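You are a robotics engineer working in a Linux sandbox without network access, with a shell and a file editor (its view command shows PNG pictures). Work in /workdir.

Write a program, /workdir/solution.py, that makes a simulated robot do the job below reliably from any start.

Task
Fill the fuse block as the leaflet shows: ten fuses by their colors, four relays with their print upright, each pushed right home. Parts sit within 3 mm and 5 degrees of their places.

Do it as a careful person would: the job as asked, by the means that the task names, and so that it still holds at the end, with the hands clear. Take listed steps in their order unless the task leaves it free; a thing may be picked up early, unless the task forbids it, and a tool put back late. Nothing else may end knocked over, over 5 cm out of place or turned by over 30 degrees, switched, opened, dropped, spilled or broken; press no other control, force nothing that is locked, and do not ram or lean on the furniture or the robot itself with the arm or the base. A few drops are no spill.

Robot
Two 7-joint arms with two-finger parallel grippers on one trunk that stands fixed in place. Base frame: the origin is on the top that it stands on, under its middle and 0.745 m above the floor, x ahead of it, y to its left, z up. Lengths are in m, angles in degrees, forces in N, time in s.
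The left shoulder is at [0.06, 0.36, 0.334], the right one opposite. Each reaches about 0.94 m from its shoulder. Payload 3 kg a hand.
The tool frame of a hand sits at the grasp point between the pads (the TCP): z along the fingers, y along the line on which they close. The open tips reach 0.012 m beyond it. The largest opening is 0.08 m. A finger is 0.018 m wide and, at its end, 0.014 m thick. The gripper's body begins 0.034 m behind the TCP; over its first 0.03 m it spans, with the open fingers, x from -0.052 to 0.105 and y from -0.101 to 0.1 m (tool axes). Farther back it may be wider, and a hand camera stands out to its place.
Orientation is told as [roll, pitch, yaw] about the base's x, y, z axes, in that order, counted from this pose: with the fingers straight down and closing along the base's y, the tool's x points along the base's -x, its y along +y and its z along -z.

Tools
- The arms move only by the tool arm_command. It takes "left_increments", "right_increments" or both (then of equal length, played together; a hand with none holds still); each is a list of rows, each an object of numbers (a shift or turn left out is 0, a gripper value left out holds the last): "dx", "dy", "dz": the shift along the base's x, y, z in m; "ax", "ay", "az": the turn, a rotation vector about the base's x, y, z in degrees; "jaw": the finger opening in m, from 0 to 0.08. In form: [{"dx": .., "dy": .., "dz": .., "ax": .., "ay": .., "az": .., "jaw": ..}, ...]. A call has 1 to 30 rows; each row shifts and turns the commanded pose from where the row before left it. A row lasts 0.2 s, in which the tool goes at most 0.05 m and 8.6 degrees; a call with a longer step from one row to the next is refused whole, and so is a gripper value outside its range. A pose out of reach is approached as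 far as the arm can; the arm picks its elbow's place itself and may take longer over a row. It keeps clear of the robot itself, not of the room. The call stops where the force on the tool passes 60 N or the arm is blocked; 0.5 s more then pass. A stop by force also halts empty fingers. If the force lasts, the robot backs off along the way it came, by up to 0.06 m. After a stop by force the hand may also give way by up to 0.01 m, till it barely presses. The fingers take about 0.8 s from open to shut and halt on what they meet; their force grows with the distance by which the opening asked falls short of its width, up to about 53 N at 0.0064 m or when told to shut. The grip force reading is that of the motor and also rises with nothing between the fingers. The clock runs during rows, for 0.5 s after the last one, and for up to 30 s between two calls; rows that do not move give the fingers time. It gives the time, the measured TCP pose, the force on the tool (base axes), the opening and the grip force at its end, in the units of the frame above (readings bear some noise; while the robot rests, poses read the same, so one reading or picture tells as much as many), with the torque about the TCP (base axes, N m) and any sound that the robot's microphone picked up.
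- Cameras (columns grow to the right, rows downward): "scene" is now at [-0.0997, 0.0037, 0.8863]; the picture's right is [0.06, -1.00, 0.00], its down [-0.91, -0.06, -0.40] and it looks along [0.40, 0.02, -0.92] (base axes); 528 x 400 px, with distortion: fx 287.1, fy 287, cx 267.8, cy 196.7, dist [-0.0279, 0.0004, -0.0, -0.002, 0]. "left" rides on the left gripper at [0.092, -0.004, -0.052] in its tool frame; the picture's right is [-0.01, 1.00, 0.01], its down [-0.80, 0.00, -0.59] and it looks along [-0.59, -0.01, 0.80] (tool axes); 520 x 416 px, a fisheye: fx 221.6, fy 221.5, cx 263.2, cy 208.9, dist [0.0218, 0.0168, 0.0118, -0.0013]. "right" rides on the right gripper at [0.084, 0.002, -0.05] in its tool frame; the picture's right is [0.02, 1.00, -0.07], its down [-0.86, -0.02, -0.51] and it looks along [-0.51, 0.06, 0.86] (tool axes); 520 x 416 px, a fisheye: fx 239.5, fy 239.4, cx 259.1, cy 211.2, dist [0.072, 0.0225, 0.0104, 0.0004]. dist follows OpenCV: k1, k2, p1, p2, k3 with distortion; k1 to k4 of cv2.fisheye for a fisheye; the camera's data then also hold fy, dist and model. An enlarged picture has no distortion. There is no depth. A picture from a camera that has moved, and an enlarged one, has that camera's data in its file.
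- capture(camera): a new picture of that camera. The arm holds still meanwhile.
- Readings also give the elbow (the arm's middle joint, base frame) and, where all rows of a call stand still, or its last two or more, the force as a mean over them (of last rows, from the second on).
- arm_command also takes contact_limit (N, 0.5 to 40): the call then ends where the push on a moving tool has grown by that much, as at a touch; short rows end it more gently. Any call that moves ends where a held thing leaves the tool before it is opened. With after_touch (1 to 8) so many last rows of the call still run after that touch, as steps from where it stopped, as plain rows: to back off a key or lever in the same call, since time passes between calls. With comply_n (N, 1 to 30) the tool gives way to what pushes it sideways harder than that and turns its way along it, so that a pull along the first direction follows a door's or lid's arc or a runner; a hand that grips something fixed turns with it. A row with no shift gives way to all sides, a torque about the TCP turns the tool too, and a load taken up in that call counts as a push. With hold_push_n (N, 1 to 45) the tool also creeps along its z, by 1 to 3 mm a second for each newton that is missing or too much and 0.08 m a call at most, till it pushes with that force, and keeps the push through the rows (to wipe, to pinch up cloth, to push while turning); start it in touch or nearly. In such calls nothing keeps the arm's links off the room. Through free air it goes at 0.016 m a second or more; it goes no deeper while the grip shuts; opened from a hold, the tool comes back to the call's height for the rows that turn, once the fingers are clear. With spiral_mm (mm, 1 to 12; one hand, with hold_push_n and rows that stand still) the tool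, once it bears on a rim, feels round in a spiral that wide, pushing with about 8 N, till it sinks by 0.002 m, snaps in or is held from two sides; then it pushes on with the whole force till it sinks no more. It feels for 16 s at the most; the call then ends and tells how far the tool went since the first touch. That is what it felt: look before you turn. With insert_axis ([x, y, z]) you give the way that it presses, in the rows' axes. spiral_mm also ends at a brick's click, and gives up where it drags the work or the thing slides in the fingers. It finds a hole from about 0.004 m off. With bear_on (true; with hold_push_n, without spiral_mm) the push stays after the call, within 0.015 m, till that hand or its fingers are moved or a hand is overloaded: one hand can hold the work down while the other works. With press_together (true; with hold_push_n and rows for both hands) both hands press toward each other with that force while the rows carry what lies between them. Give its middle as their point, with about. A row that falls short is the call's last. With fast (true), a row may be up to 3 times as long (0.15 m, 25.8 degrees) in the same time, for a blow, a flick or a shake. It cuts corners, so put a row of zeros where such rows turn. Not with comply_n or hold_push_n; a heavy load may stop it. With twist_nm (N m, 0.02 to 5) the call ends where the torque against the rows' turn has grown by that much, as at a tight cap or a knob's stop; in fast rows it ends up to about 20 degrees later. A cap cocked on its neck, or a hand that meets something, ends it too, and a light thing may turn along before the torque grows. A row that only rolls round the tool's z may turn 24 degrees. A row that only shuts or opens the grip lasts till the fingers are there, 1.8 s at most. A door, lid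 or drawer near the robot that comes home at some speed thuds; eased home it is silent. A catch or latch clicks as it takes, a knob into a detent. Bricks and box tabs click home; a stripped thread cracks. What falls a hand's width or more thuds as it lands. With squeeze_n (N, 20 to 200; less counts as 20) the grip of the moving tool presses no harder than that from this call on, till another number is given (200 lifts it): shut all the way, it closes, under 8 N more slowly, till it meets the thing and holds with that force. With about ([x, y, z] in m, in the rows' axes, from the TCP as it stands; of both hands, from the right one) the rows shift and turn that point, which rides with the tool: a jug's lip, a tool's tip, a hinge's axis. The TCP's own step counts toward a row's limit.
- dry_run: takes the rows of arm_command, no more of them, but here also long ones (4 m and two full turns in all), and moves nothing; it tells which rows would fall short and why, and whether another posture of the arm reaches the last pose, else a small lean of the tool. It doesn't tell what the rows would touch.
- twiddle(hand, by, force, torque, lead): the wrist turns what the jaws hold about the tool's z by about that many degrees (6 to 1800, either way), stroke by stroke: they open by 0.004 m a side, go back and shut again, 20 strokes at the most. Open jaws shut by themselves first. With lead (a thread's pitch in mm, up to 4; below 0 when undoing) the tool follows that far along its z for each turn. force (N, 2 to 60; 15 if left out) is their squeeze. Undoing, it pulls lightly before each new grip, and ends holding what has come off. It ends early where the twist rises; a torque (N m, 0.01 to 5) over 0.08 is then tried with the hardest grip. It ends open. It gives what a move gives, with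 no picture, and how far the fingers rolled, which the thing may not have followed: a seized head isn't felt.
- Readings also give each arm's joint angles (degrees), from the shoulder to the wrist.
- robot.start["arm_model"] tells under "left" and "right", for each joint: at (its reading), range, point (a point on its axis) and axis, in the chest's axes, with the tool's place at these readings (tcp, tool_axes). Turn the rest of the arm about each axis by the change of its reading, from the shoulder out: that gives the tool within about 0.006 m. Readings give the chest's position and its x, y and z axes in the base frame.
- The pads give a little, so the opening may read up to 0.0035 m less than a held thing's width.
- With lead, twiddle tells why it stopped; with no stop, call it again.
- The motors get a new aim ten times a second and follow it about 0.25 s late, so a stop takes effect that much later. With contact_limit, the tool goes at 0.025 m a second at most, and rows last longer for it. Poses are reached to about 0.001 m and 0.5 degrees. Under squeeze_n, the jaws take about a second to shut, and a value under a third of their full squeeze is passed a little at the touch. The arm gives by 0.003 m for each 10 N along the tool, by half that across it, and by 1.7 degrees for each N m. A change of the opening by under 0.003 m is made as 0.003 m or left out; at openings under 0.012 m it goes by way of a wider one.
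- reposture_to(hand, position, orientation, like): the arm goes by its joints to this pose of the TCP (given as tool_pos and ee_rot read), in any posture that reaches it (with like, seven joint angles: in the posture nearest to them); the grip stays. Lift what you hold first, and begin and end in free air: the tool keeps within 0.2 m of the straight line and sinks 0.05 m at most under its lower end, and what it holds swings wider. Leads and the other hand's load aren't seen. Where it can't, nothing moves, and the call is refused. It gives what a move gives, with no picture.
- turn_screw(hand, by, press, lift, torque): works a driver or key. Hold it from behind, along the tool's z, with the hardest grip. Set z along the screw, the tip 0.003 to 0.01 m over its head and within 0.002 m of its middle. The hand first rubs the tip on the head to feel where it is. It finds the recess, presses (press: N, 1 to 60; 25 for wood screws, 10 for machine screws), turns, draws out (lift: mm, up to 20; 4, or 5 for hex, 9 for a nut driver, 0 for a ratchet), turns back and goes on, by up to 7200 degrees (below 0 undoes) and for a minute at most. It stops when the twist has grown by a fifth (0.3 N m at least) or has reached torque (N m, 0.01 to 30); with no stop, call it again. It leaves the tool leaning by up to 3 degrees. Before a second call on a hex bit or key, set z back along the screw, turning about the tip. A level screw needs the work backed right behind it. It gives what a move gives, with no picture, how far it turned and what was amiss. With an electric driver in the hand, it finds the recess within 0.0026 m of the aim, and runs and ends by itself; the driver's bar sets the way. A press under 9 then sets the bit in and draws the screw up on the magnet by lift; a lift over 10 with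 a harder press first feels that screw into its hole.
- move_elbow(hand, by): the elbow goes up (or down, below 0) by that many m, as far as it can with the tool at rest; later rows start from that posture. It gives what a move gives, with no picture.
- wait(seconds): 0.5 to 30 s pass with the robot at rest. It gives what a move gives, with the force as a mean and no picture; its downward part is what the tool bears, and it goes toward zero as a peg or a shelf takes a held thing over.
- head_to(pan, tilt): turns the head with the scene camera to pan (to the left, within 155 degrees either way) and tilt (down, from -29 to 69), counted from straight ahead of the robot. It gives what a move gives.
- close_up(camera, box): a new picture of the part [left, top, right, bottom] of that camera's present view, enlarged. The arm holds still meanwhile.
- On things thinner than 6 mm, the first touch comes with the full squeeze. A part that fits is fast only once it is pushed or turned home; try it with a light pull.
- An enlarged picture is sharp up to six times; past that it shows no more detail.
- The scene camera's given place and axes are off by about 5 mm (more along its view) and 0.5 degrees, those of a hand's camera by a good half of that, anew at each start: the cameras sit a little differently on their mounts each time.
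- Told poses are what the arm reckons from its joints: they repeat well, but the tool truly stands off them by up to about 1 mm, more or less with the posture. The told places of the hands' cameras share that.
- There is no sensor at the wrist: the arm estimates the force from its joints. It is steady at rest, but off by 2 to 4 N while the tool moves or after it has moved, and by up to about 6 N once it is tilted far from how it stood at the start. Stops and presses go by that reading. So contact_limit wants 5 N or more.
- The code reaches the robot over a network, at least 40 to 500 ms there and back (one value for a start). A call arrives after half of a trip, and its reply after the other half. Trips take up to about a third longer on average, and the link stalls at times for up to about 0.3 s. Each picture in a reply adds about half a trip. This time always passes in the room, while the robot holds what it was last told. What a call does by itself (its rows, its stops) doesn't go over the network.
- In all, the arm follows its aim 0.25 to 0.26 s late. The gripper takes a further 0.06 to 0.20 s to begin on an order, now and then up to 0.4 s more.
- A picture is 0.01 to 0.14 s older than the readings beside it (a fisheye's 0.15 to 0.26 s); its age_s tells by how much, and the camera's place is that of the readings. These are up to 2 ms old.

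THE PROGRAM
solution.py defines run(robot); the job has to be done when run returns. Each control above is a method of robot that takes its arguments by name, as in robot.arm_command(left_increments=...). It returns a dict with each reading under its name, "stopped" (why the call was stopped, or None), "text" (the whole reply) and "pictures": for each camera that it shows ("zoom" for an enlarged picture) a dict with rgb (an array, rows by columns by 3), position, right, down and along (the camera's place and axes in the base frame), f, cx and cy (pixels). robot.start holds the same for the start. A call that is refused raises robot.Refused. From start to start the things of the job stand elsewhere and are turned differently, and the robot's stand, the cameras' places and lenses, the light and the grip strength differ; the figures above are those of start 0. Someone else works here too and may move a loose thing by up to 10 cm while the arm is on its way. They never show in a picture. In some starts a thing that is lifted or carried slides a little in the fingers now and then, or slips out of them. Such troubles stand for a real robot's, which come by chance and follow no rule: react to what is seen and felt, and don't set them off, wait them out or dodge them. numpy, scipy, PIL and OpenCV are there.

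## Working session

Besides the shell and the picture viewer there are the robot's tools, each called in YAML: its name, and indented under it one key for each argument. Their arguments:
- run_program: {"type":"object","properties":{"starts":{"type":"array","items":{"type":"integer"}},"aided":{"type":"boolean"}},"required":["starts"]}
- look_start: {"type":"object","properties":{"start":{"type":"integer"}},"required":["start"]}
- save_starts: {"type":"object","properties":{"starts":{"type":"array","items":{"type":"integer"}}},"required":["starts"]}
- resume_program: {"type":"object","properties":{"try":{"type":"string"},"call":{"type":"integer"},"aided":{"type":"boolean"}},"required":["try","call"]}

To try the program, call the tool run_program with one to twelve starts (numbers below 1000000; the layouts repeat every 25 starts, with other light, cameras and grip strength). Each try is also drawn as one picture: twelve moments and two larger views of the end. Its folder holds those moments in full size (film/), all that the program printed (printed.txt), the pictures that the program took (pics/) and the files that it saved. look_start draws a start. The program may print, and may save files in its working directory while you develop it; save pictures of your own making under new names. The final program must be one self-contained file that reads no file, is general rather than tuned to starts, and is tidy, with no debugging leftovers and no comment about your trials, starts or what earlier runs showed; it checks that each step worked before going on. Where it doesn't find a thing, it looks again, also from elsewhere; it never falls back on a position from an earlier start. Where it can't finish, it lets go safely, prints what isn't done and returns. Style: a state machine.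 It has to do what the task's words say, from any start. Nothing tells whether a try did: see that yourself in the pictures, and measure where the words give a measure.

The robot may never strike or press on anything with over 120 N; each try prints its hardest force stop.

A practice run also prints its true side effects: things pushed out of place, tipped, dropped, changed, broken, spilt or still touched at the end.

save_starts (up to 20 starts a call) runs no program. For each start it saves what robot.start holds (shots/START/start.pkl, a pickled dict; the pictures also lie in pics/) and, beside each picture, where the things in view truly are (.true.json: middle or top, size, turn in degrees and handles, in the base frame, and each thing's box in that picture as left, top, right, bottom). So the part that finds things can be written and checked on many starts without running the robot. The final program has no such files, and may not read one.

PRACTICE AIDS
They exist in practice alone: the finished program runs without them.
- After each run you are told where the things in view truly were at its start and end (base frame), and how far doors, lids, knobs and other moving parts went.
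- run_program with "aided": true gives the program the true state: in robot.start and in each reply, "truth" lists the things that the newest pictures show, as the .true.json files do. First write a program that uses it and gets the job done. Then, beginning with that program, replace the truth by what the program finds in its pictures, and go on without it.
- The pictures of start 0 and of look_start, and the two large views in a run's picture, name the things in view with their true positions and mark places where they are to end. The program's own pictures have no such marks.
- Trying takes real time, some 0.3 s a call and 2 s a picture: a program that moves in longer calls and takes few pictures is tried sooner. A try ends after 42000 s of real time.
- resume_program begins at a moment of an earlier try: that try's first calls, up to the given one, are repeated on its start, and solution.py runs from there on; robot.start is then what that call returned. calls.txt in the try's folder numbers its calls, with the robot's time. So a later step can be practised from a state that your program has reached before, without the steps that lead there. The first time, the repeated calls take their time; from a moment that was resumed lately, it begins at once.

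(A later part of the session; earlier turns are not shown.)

```bash
cd /workdir/dev; cat ends.py; echo ----; cat snaps.py; echo ----; ls ../runs/067_start7000 ../runs/067_start7000/film; ls ../runs/067_start7000/pics | tail -16; tail -5 ../runs/067_start7000/calls.txt; md5sum ../solution.py
```

```text
"""tile the two top views of the last inspection of each run"""
import sys, glob, os
from PIL import Image, ImageDraw
runs=[os.path.basename(d) for p in sys.argv[1:] for d in sorted(glob.glob('/workdir/runs/'+p+'*'))]
ims=[]
for run in runs:
    fs=sorted(glob.glob(f'/workdir/runs/{run}/pics/*_zoom.png'),key=lambda f:int(os.path.basename(f).split('_')[0]))
    for f in (fs[-6],fs[-3]):
        im=Image.open(f).convert('RGB').resize((390,390),Image.LANCZOS); ImageDraw.Draw(im).text((4,4),run+' '+os.path.basename(f)[:-9],fill=(255,0,255)); ims.append(im)
c=4; r=(len(ims)+c-1)//c
t=Image.new('RGB',(390*c,390*r))
for k,i in enumerate(ims): t.paste(i,(390*(k%c),390*(k//c)))
t.save('/workdir/dev/t.png')
----
import glob,re,sys,numpy as np
rows=[]
for d in sorted(sum((glob.glob(f'/workdir/runs/{a}*') for a in sys.argv[1:]),[])):
    st='';prev=None
    for l in open(d+'/log.txt'):
        if l.startswith('=='): st=l.split()[1:3]
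        m=re.match(r'\s+#(\d+) \S+ (\S+) (\w) (\[.*?\]) (\[.*?\]) (\S+) (\[.*?\]) (\[.*?\])(.*)',l)
        if not m: continue
        cur=(eval(m[4]),eval(m[7]),eval(m[8])); s=re.search(r'limit at (\d+)',m[9])
        if 'snap' in m[9]: rows.append((st[0],st[1],prev[1][2],(prev[0][2]-cur[0][2])*1e3,cur[1][2],int(s[1]) if s else 0,cur[2][3]))
        if s: print(d[-13:],m[1],st,'snap' in m[9],s[1],'before',prev[1],'drop %.1f'%((prev[0][2]-cur[0][2])*1e3),cur[2])
        prev=cur
for a in ('INSERT','PRESS'):
  for k in ('fuse','relay'):
    x=np.array([r[2:] for r in rows if r[:2]==(a,k)])
    if len(x): print(a,k,len(x),'before',np.percentile(x[:,0],[0,10,50,90,100]).round(),'drop',np.percentile(x[:,1],[0,10,50,90,100]).round(1),'after',np.percentile(x[:,2],[0,10,50,90,100]).round(),'j4>160',(x[:,4]>160).sum())
----
../runs/067_start7000:
calls.txt
film
film.png
pics
printed.txt
solution.py

../runs/067_start7000/film:
00_0s.png
01_60s.png
02_108s.png
03_195s.png
04_328s.png
05_526s.png
06_722s.png
07_941s.png
08_1162s.png
09_1437s.png
10_1769s.png
11_2165s.png
953_zoom.json
953_zoom.png
970_zoom.json
970_zoom.png
972_zoom.json
972_zoom.png
974_zoom.json
974_zoom.png
981_zoom.json
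981_zoom.png
987_zoom.json
987_zoom.png
992_zoom.json
992_zoom.png
993_zoom.json
993_zoom.png
1180 2158.1 s reposture_to
1181 2158.2 s close_up
1182 2161.0 s reposture_to
1183 2161.2 s close_up
1184 2165.0 s reposture_to
d960cfd8039860066d7e672f55b8a3cc  ../solution.py
```

```bash
cd /workdir/dev; python ends.py 067_start7000 067_start7001 067_start7003 067_start7005 067_start7006 067_start7007 && cp t.png ends067a.png; python ends.py 067_start7008 067_start7009 067_start701 && cp t.png ends067b.png; for d in ../runs/067*; do echo "$d $(md5sum < $d/solution.py | cut -c1-8)"; sed 's/^/    /' $d/printed.txt; done
```

```text
../runs/067_start7000 d960cfd8
    Done: all fuses and relays are right home.
../runs/067_start7001 d960cfd8
    PICK: the relay has left the fingers
    LAY: the right hand falls short
    HAND_OVER: the left arm stopped on its way: stopped (left hand): the held thing left the tool; the commanded pose is now the measured one
    Done: all fuses and relays are right home.
../runs/067_start7003 d960cfd8
    Done: all fuses and relays are right home.
../runs/067_start7005 d960cfd8
    LAY: the right arm stopped on its way: stopped (right hand): the held thing left the tool; the commanded pose is now the measured one
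    Done: all fuses and relays are right home.
../runs/067_start7006 d960cfd8
    FIND_LEAFLETS: the leaflets weren't found
    PICK: the left arm would fall short
    LAY: the left arm would fall short
    Done: all fuses and relays are right home.
../runs/067_start7007 d960cfd8
    Done: all fuses and relays are right home.
../runs/067_start7008 d960cfd8
    Done: all fuses and relays are right home.
../runs/067_start7009 d960cfd8
    Done: all fuses and relays are right home.
../runs/067_start7010 d960cfd8
    HAND_OVER: the right arm stopped on its way: stopped (right hand): the held thing left the tool; the commanded pose is now the measured one
    PICK: the fuse has left the fingers
    Done: all fuses and relays are right home.
../runs/067_start7012 d960cfd8
    Done: all fuses and relays are right home.
../runs/067_start7013 d960cfd8
    Done: all fuses and relays are right home.
../runs/067_start7014 d960cfd8
    Done: all fuses and relays are right home.
```

View /workdir/dev/ends067a.png

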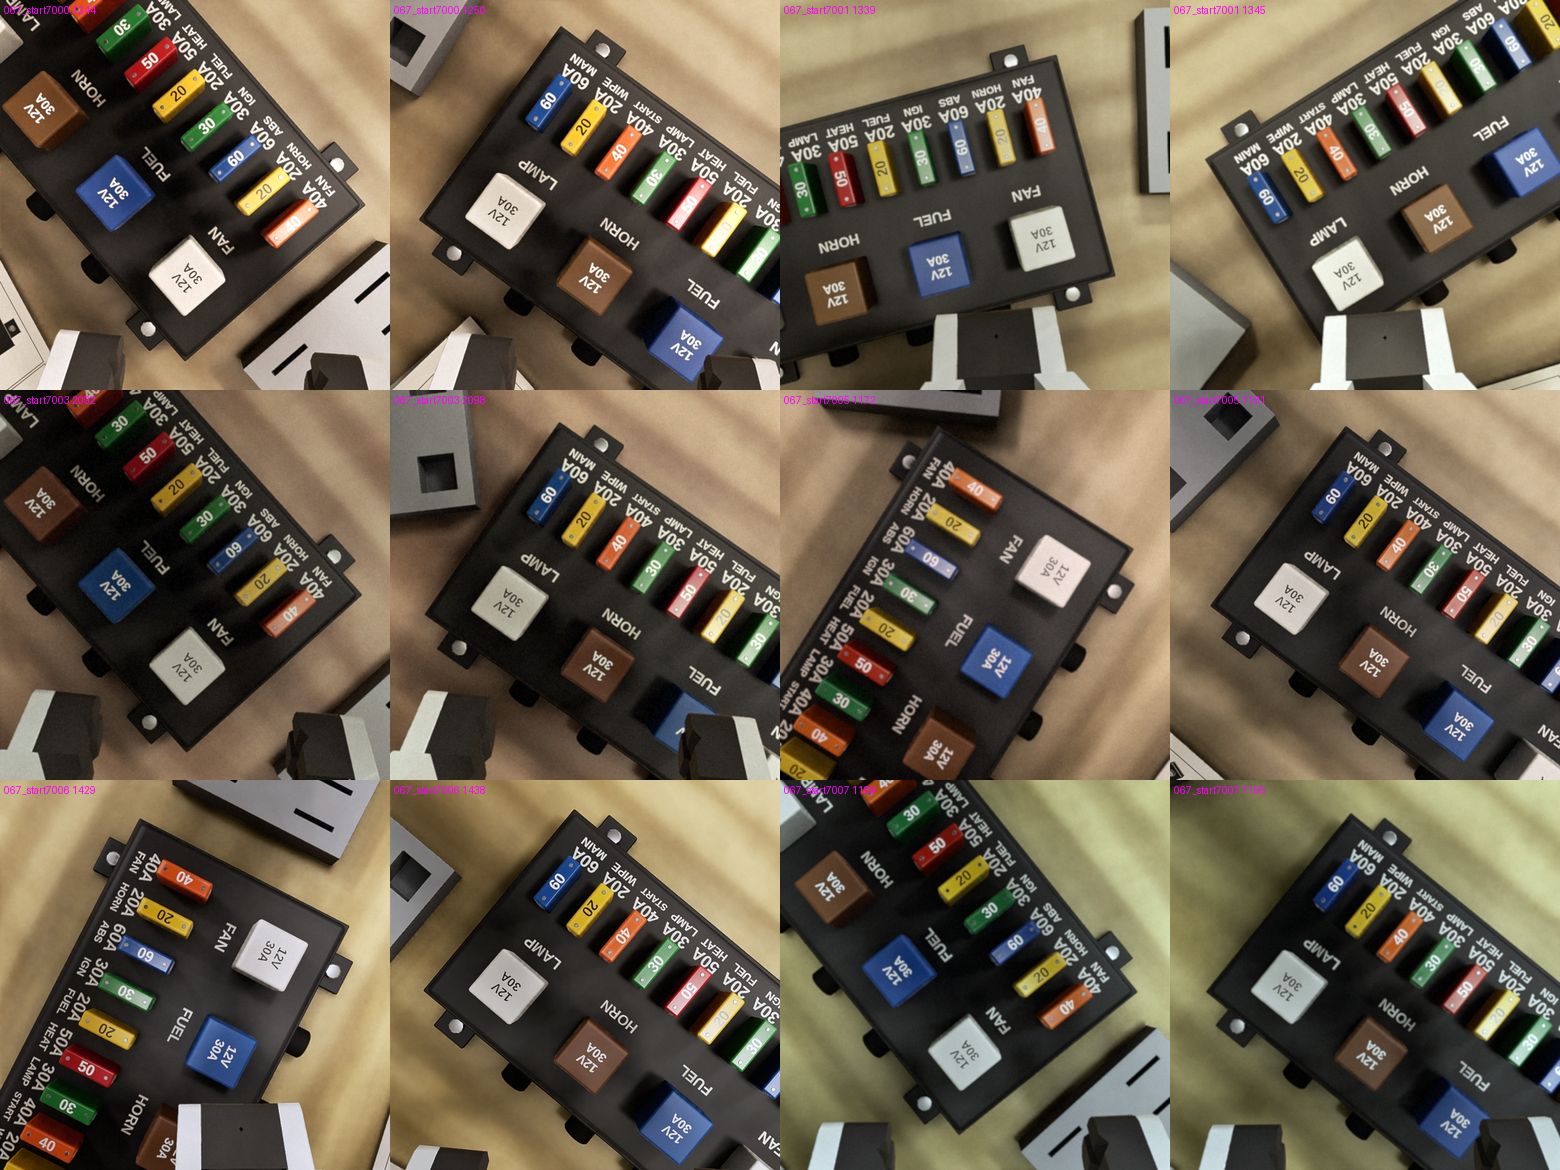

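View /workdir/dev/ends067b.png

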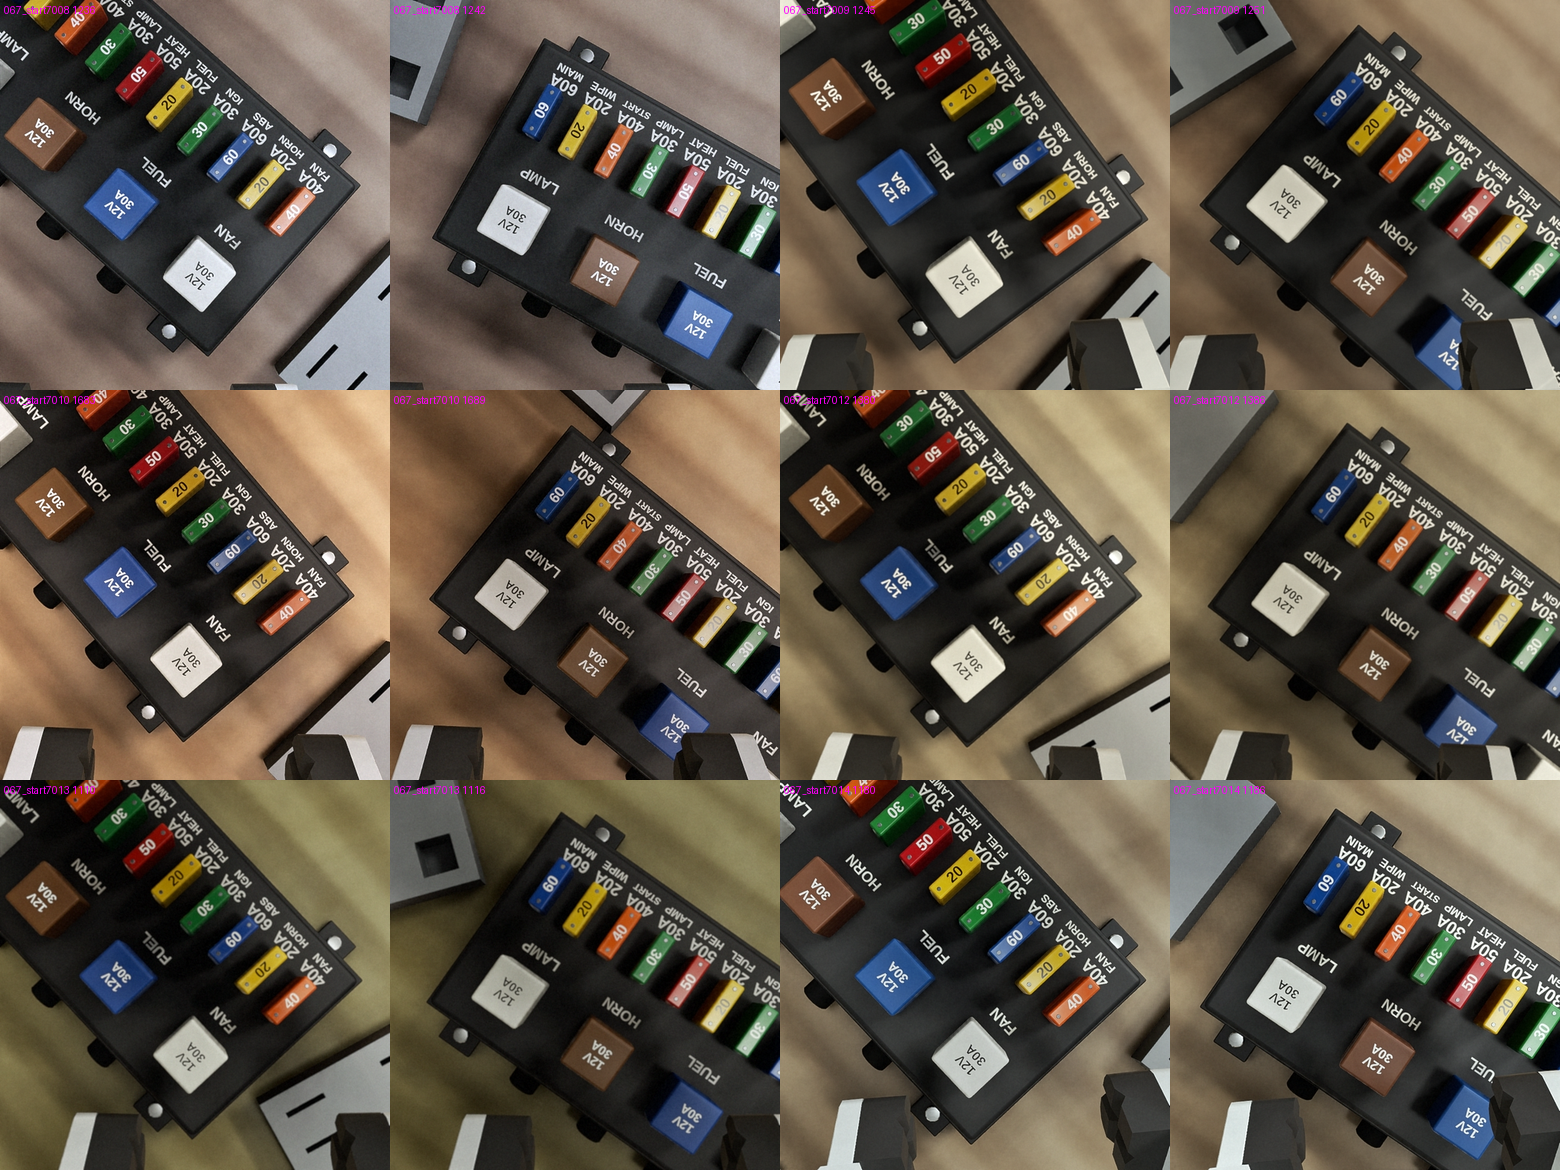

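View /workdir/runs/067_start7010/film.png

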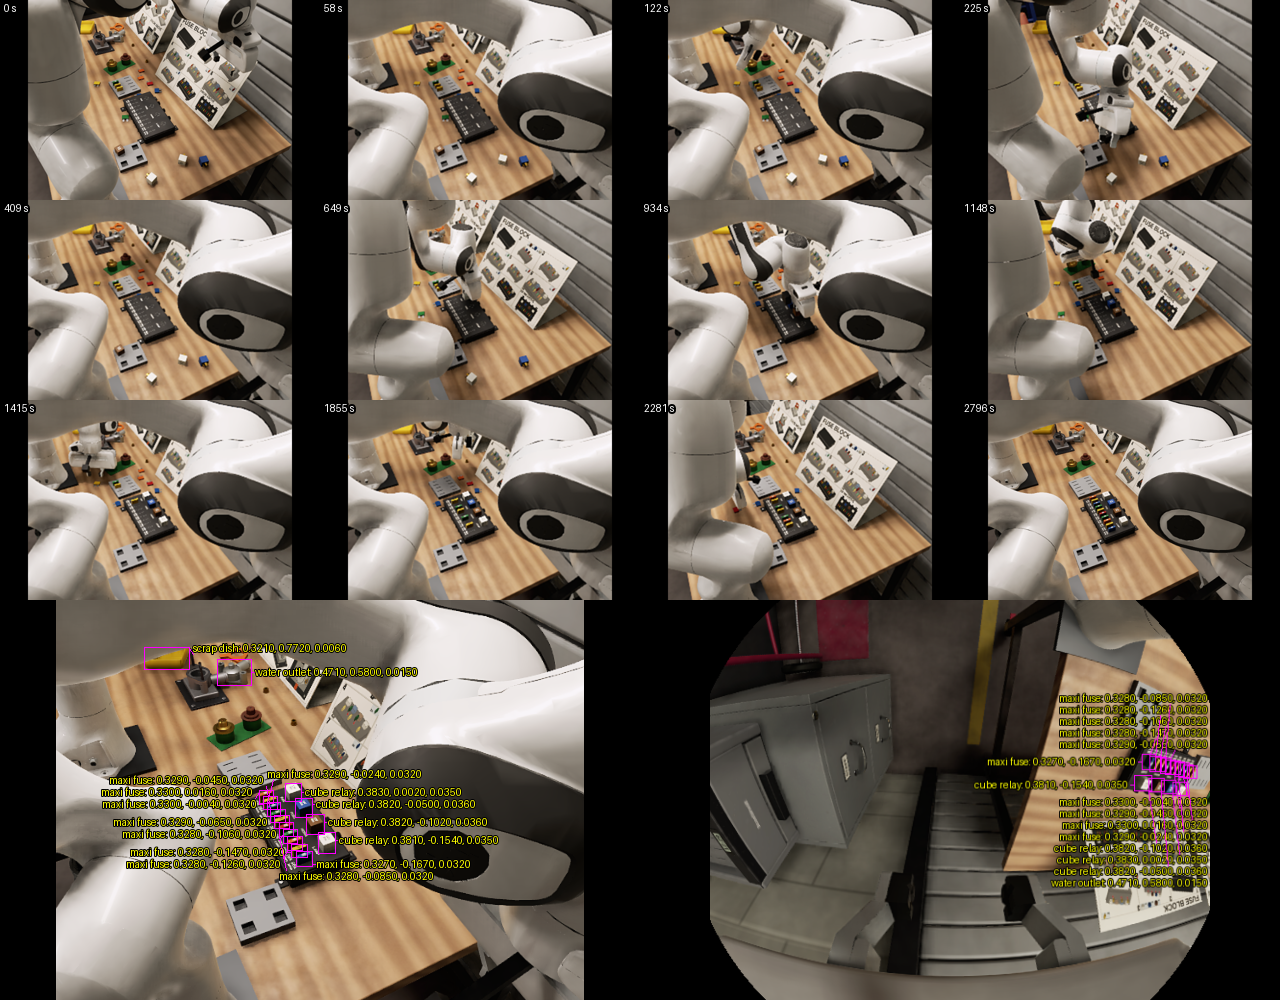

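```bash
cd /workdir; md5sum solution.py runs/067_start7010/solution.py; grep -nE "open\(|np\.load|pickle|truth|DEV|imread|imwrite" solution.py
```

```text
d960cfd8039860066d7e672f55b8a3cc  solution.py
d960cfd8039860066d7e672f55b8a3cc  runs/067_start7010/solution.py
```

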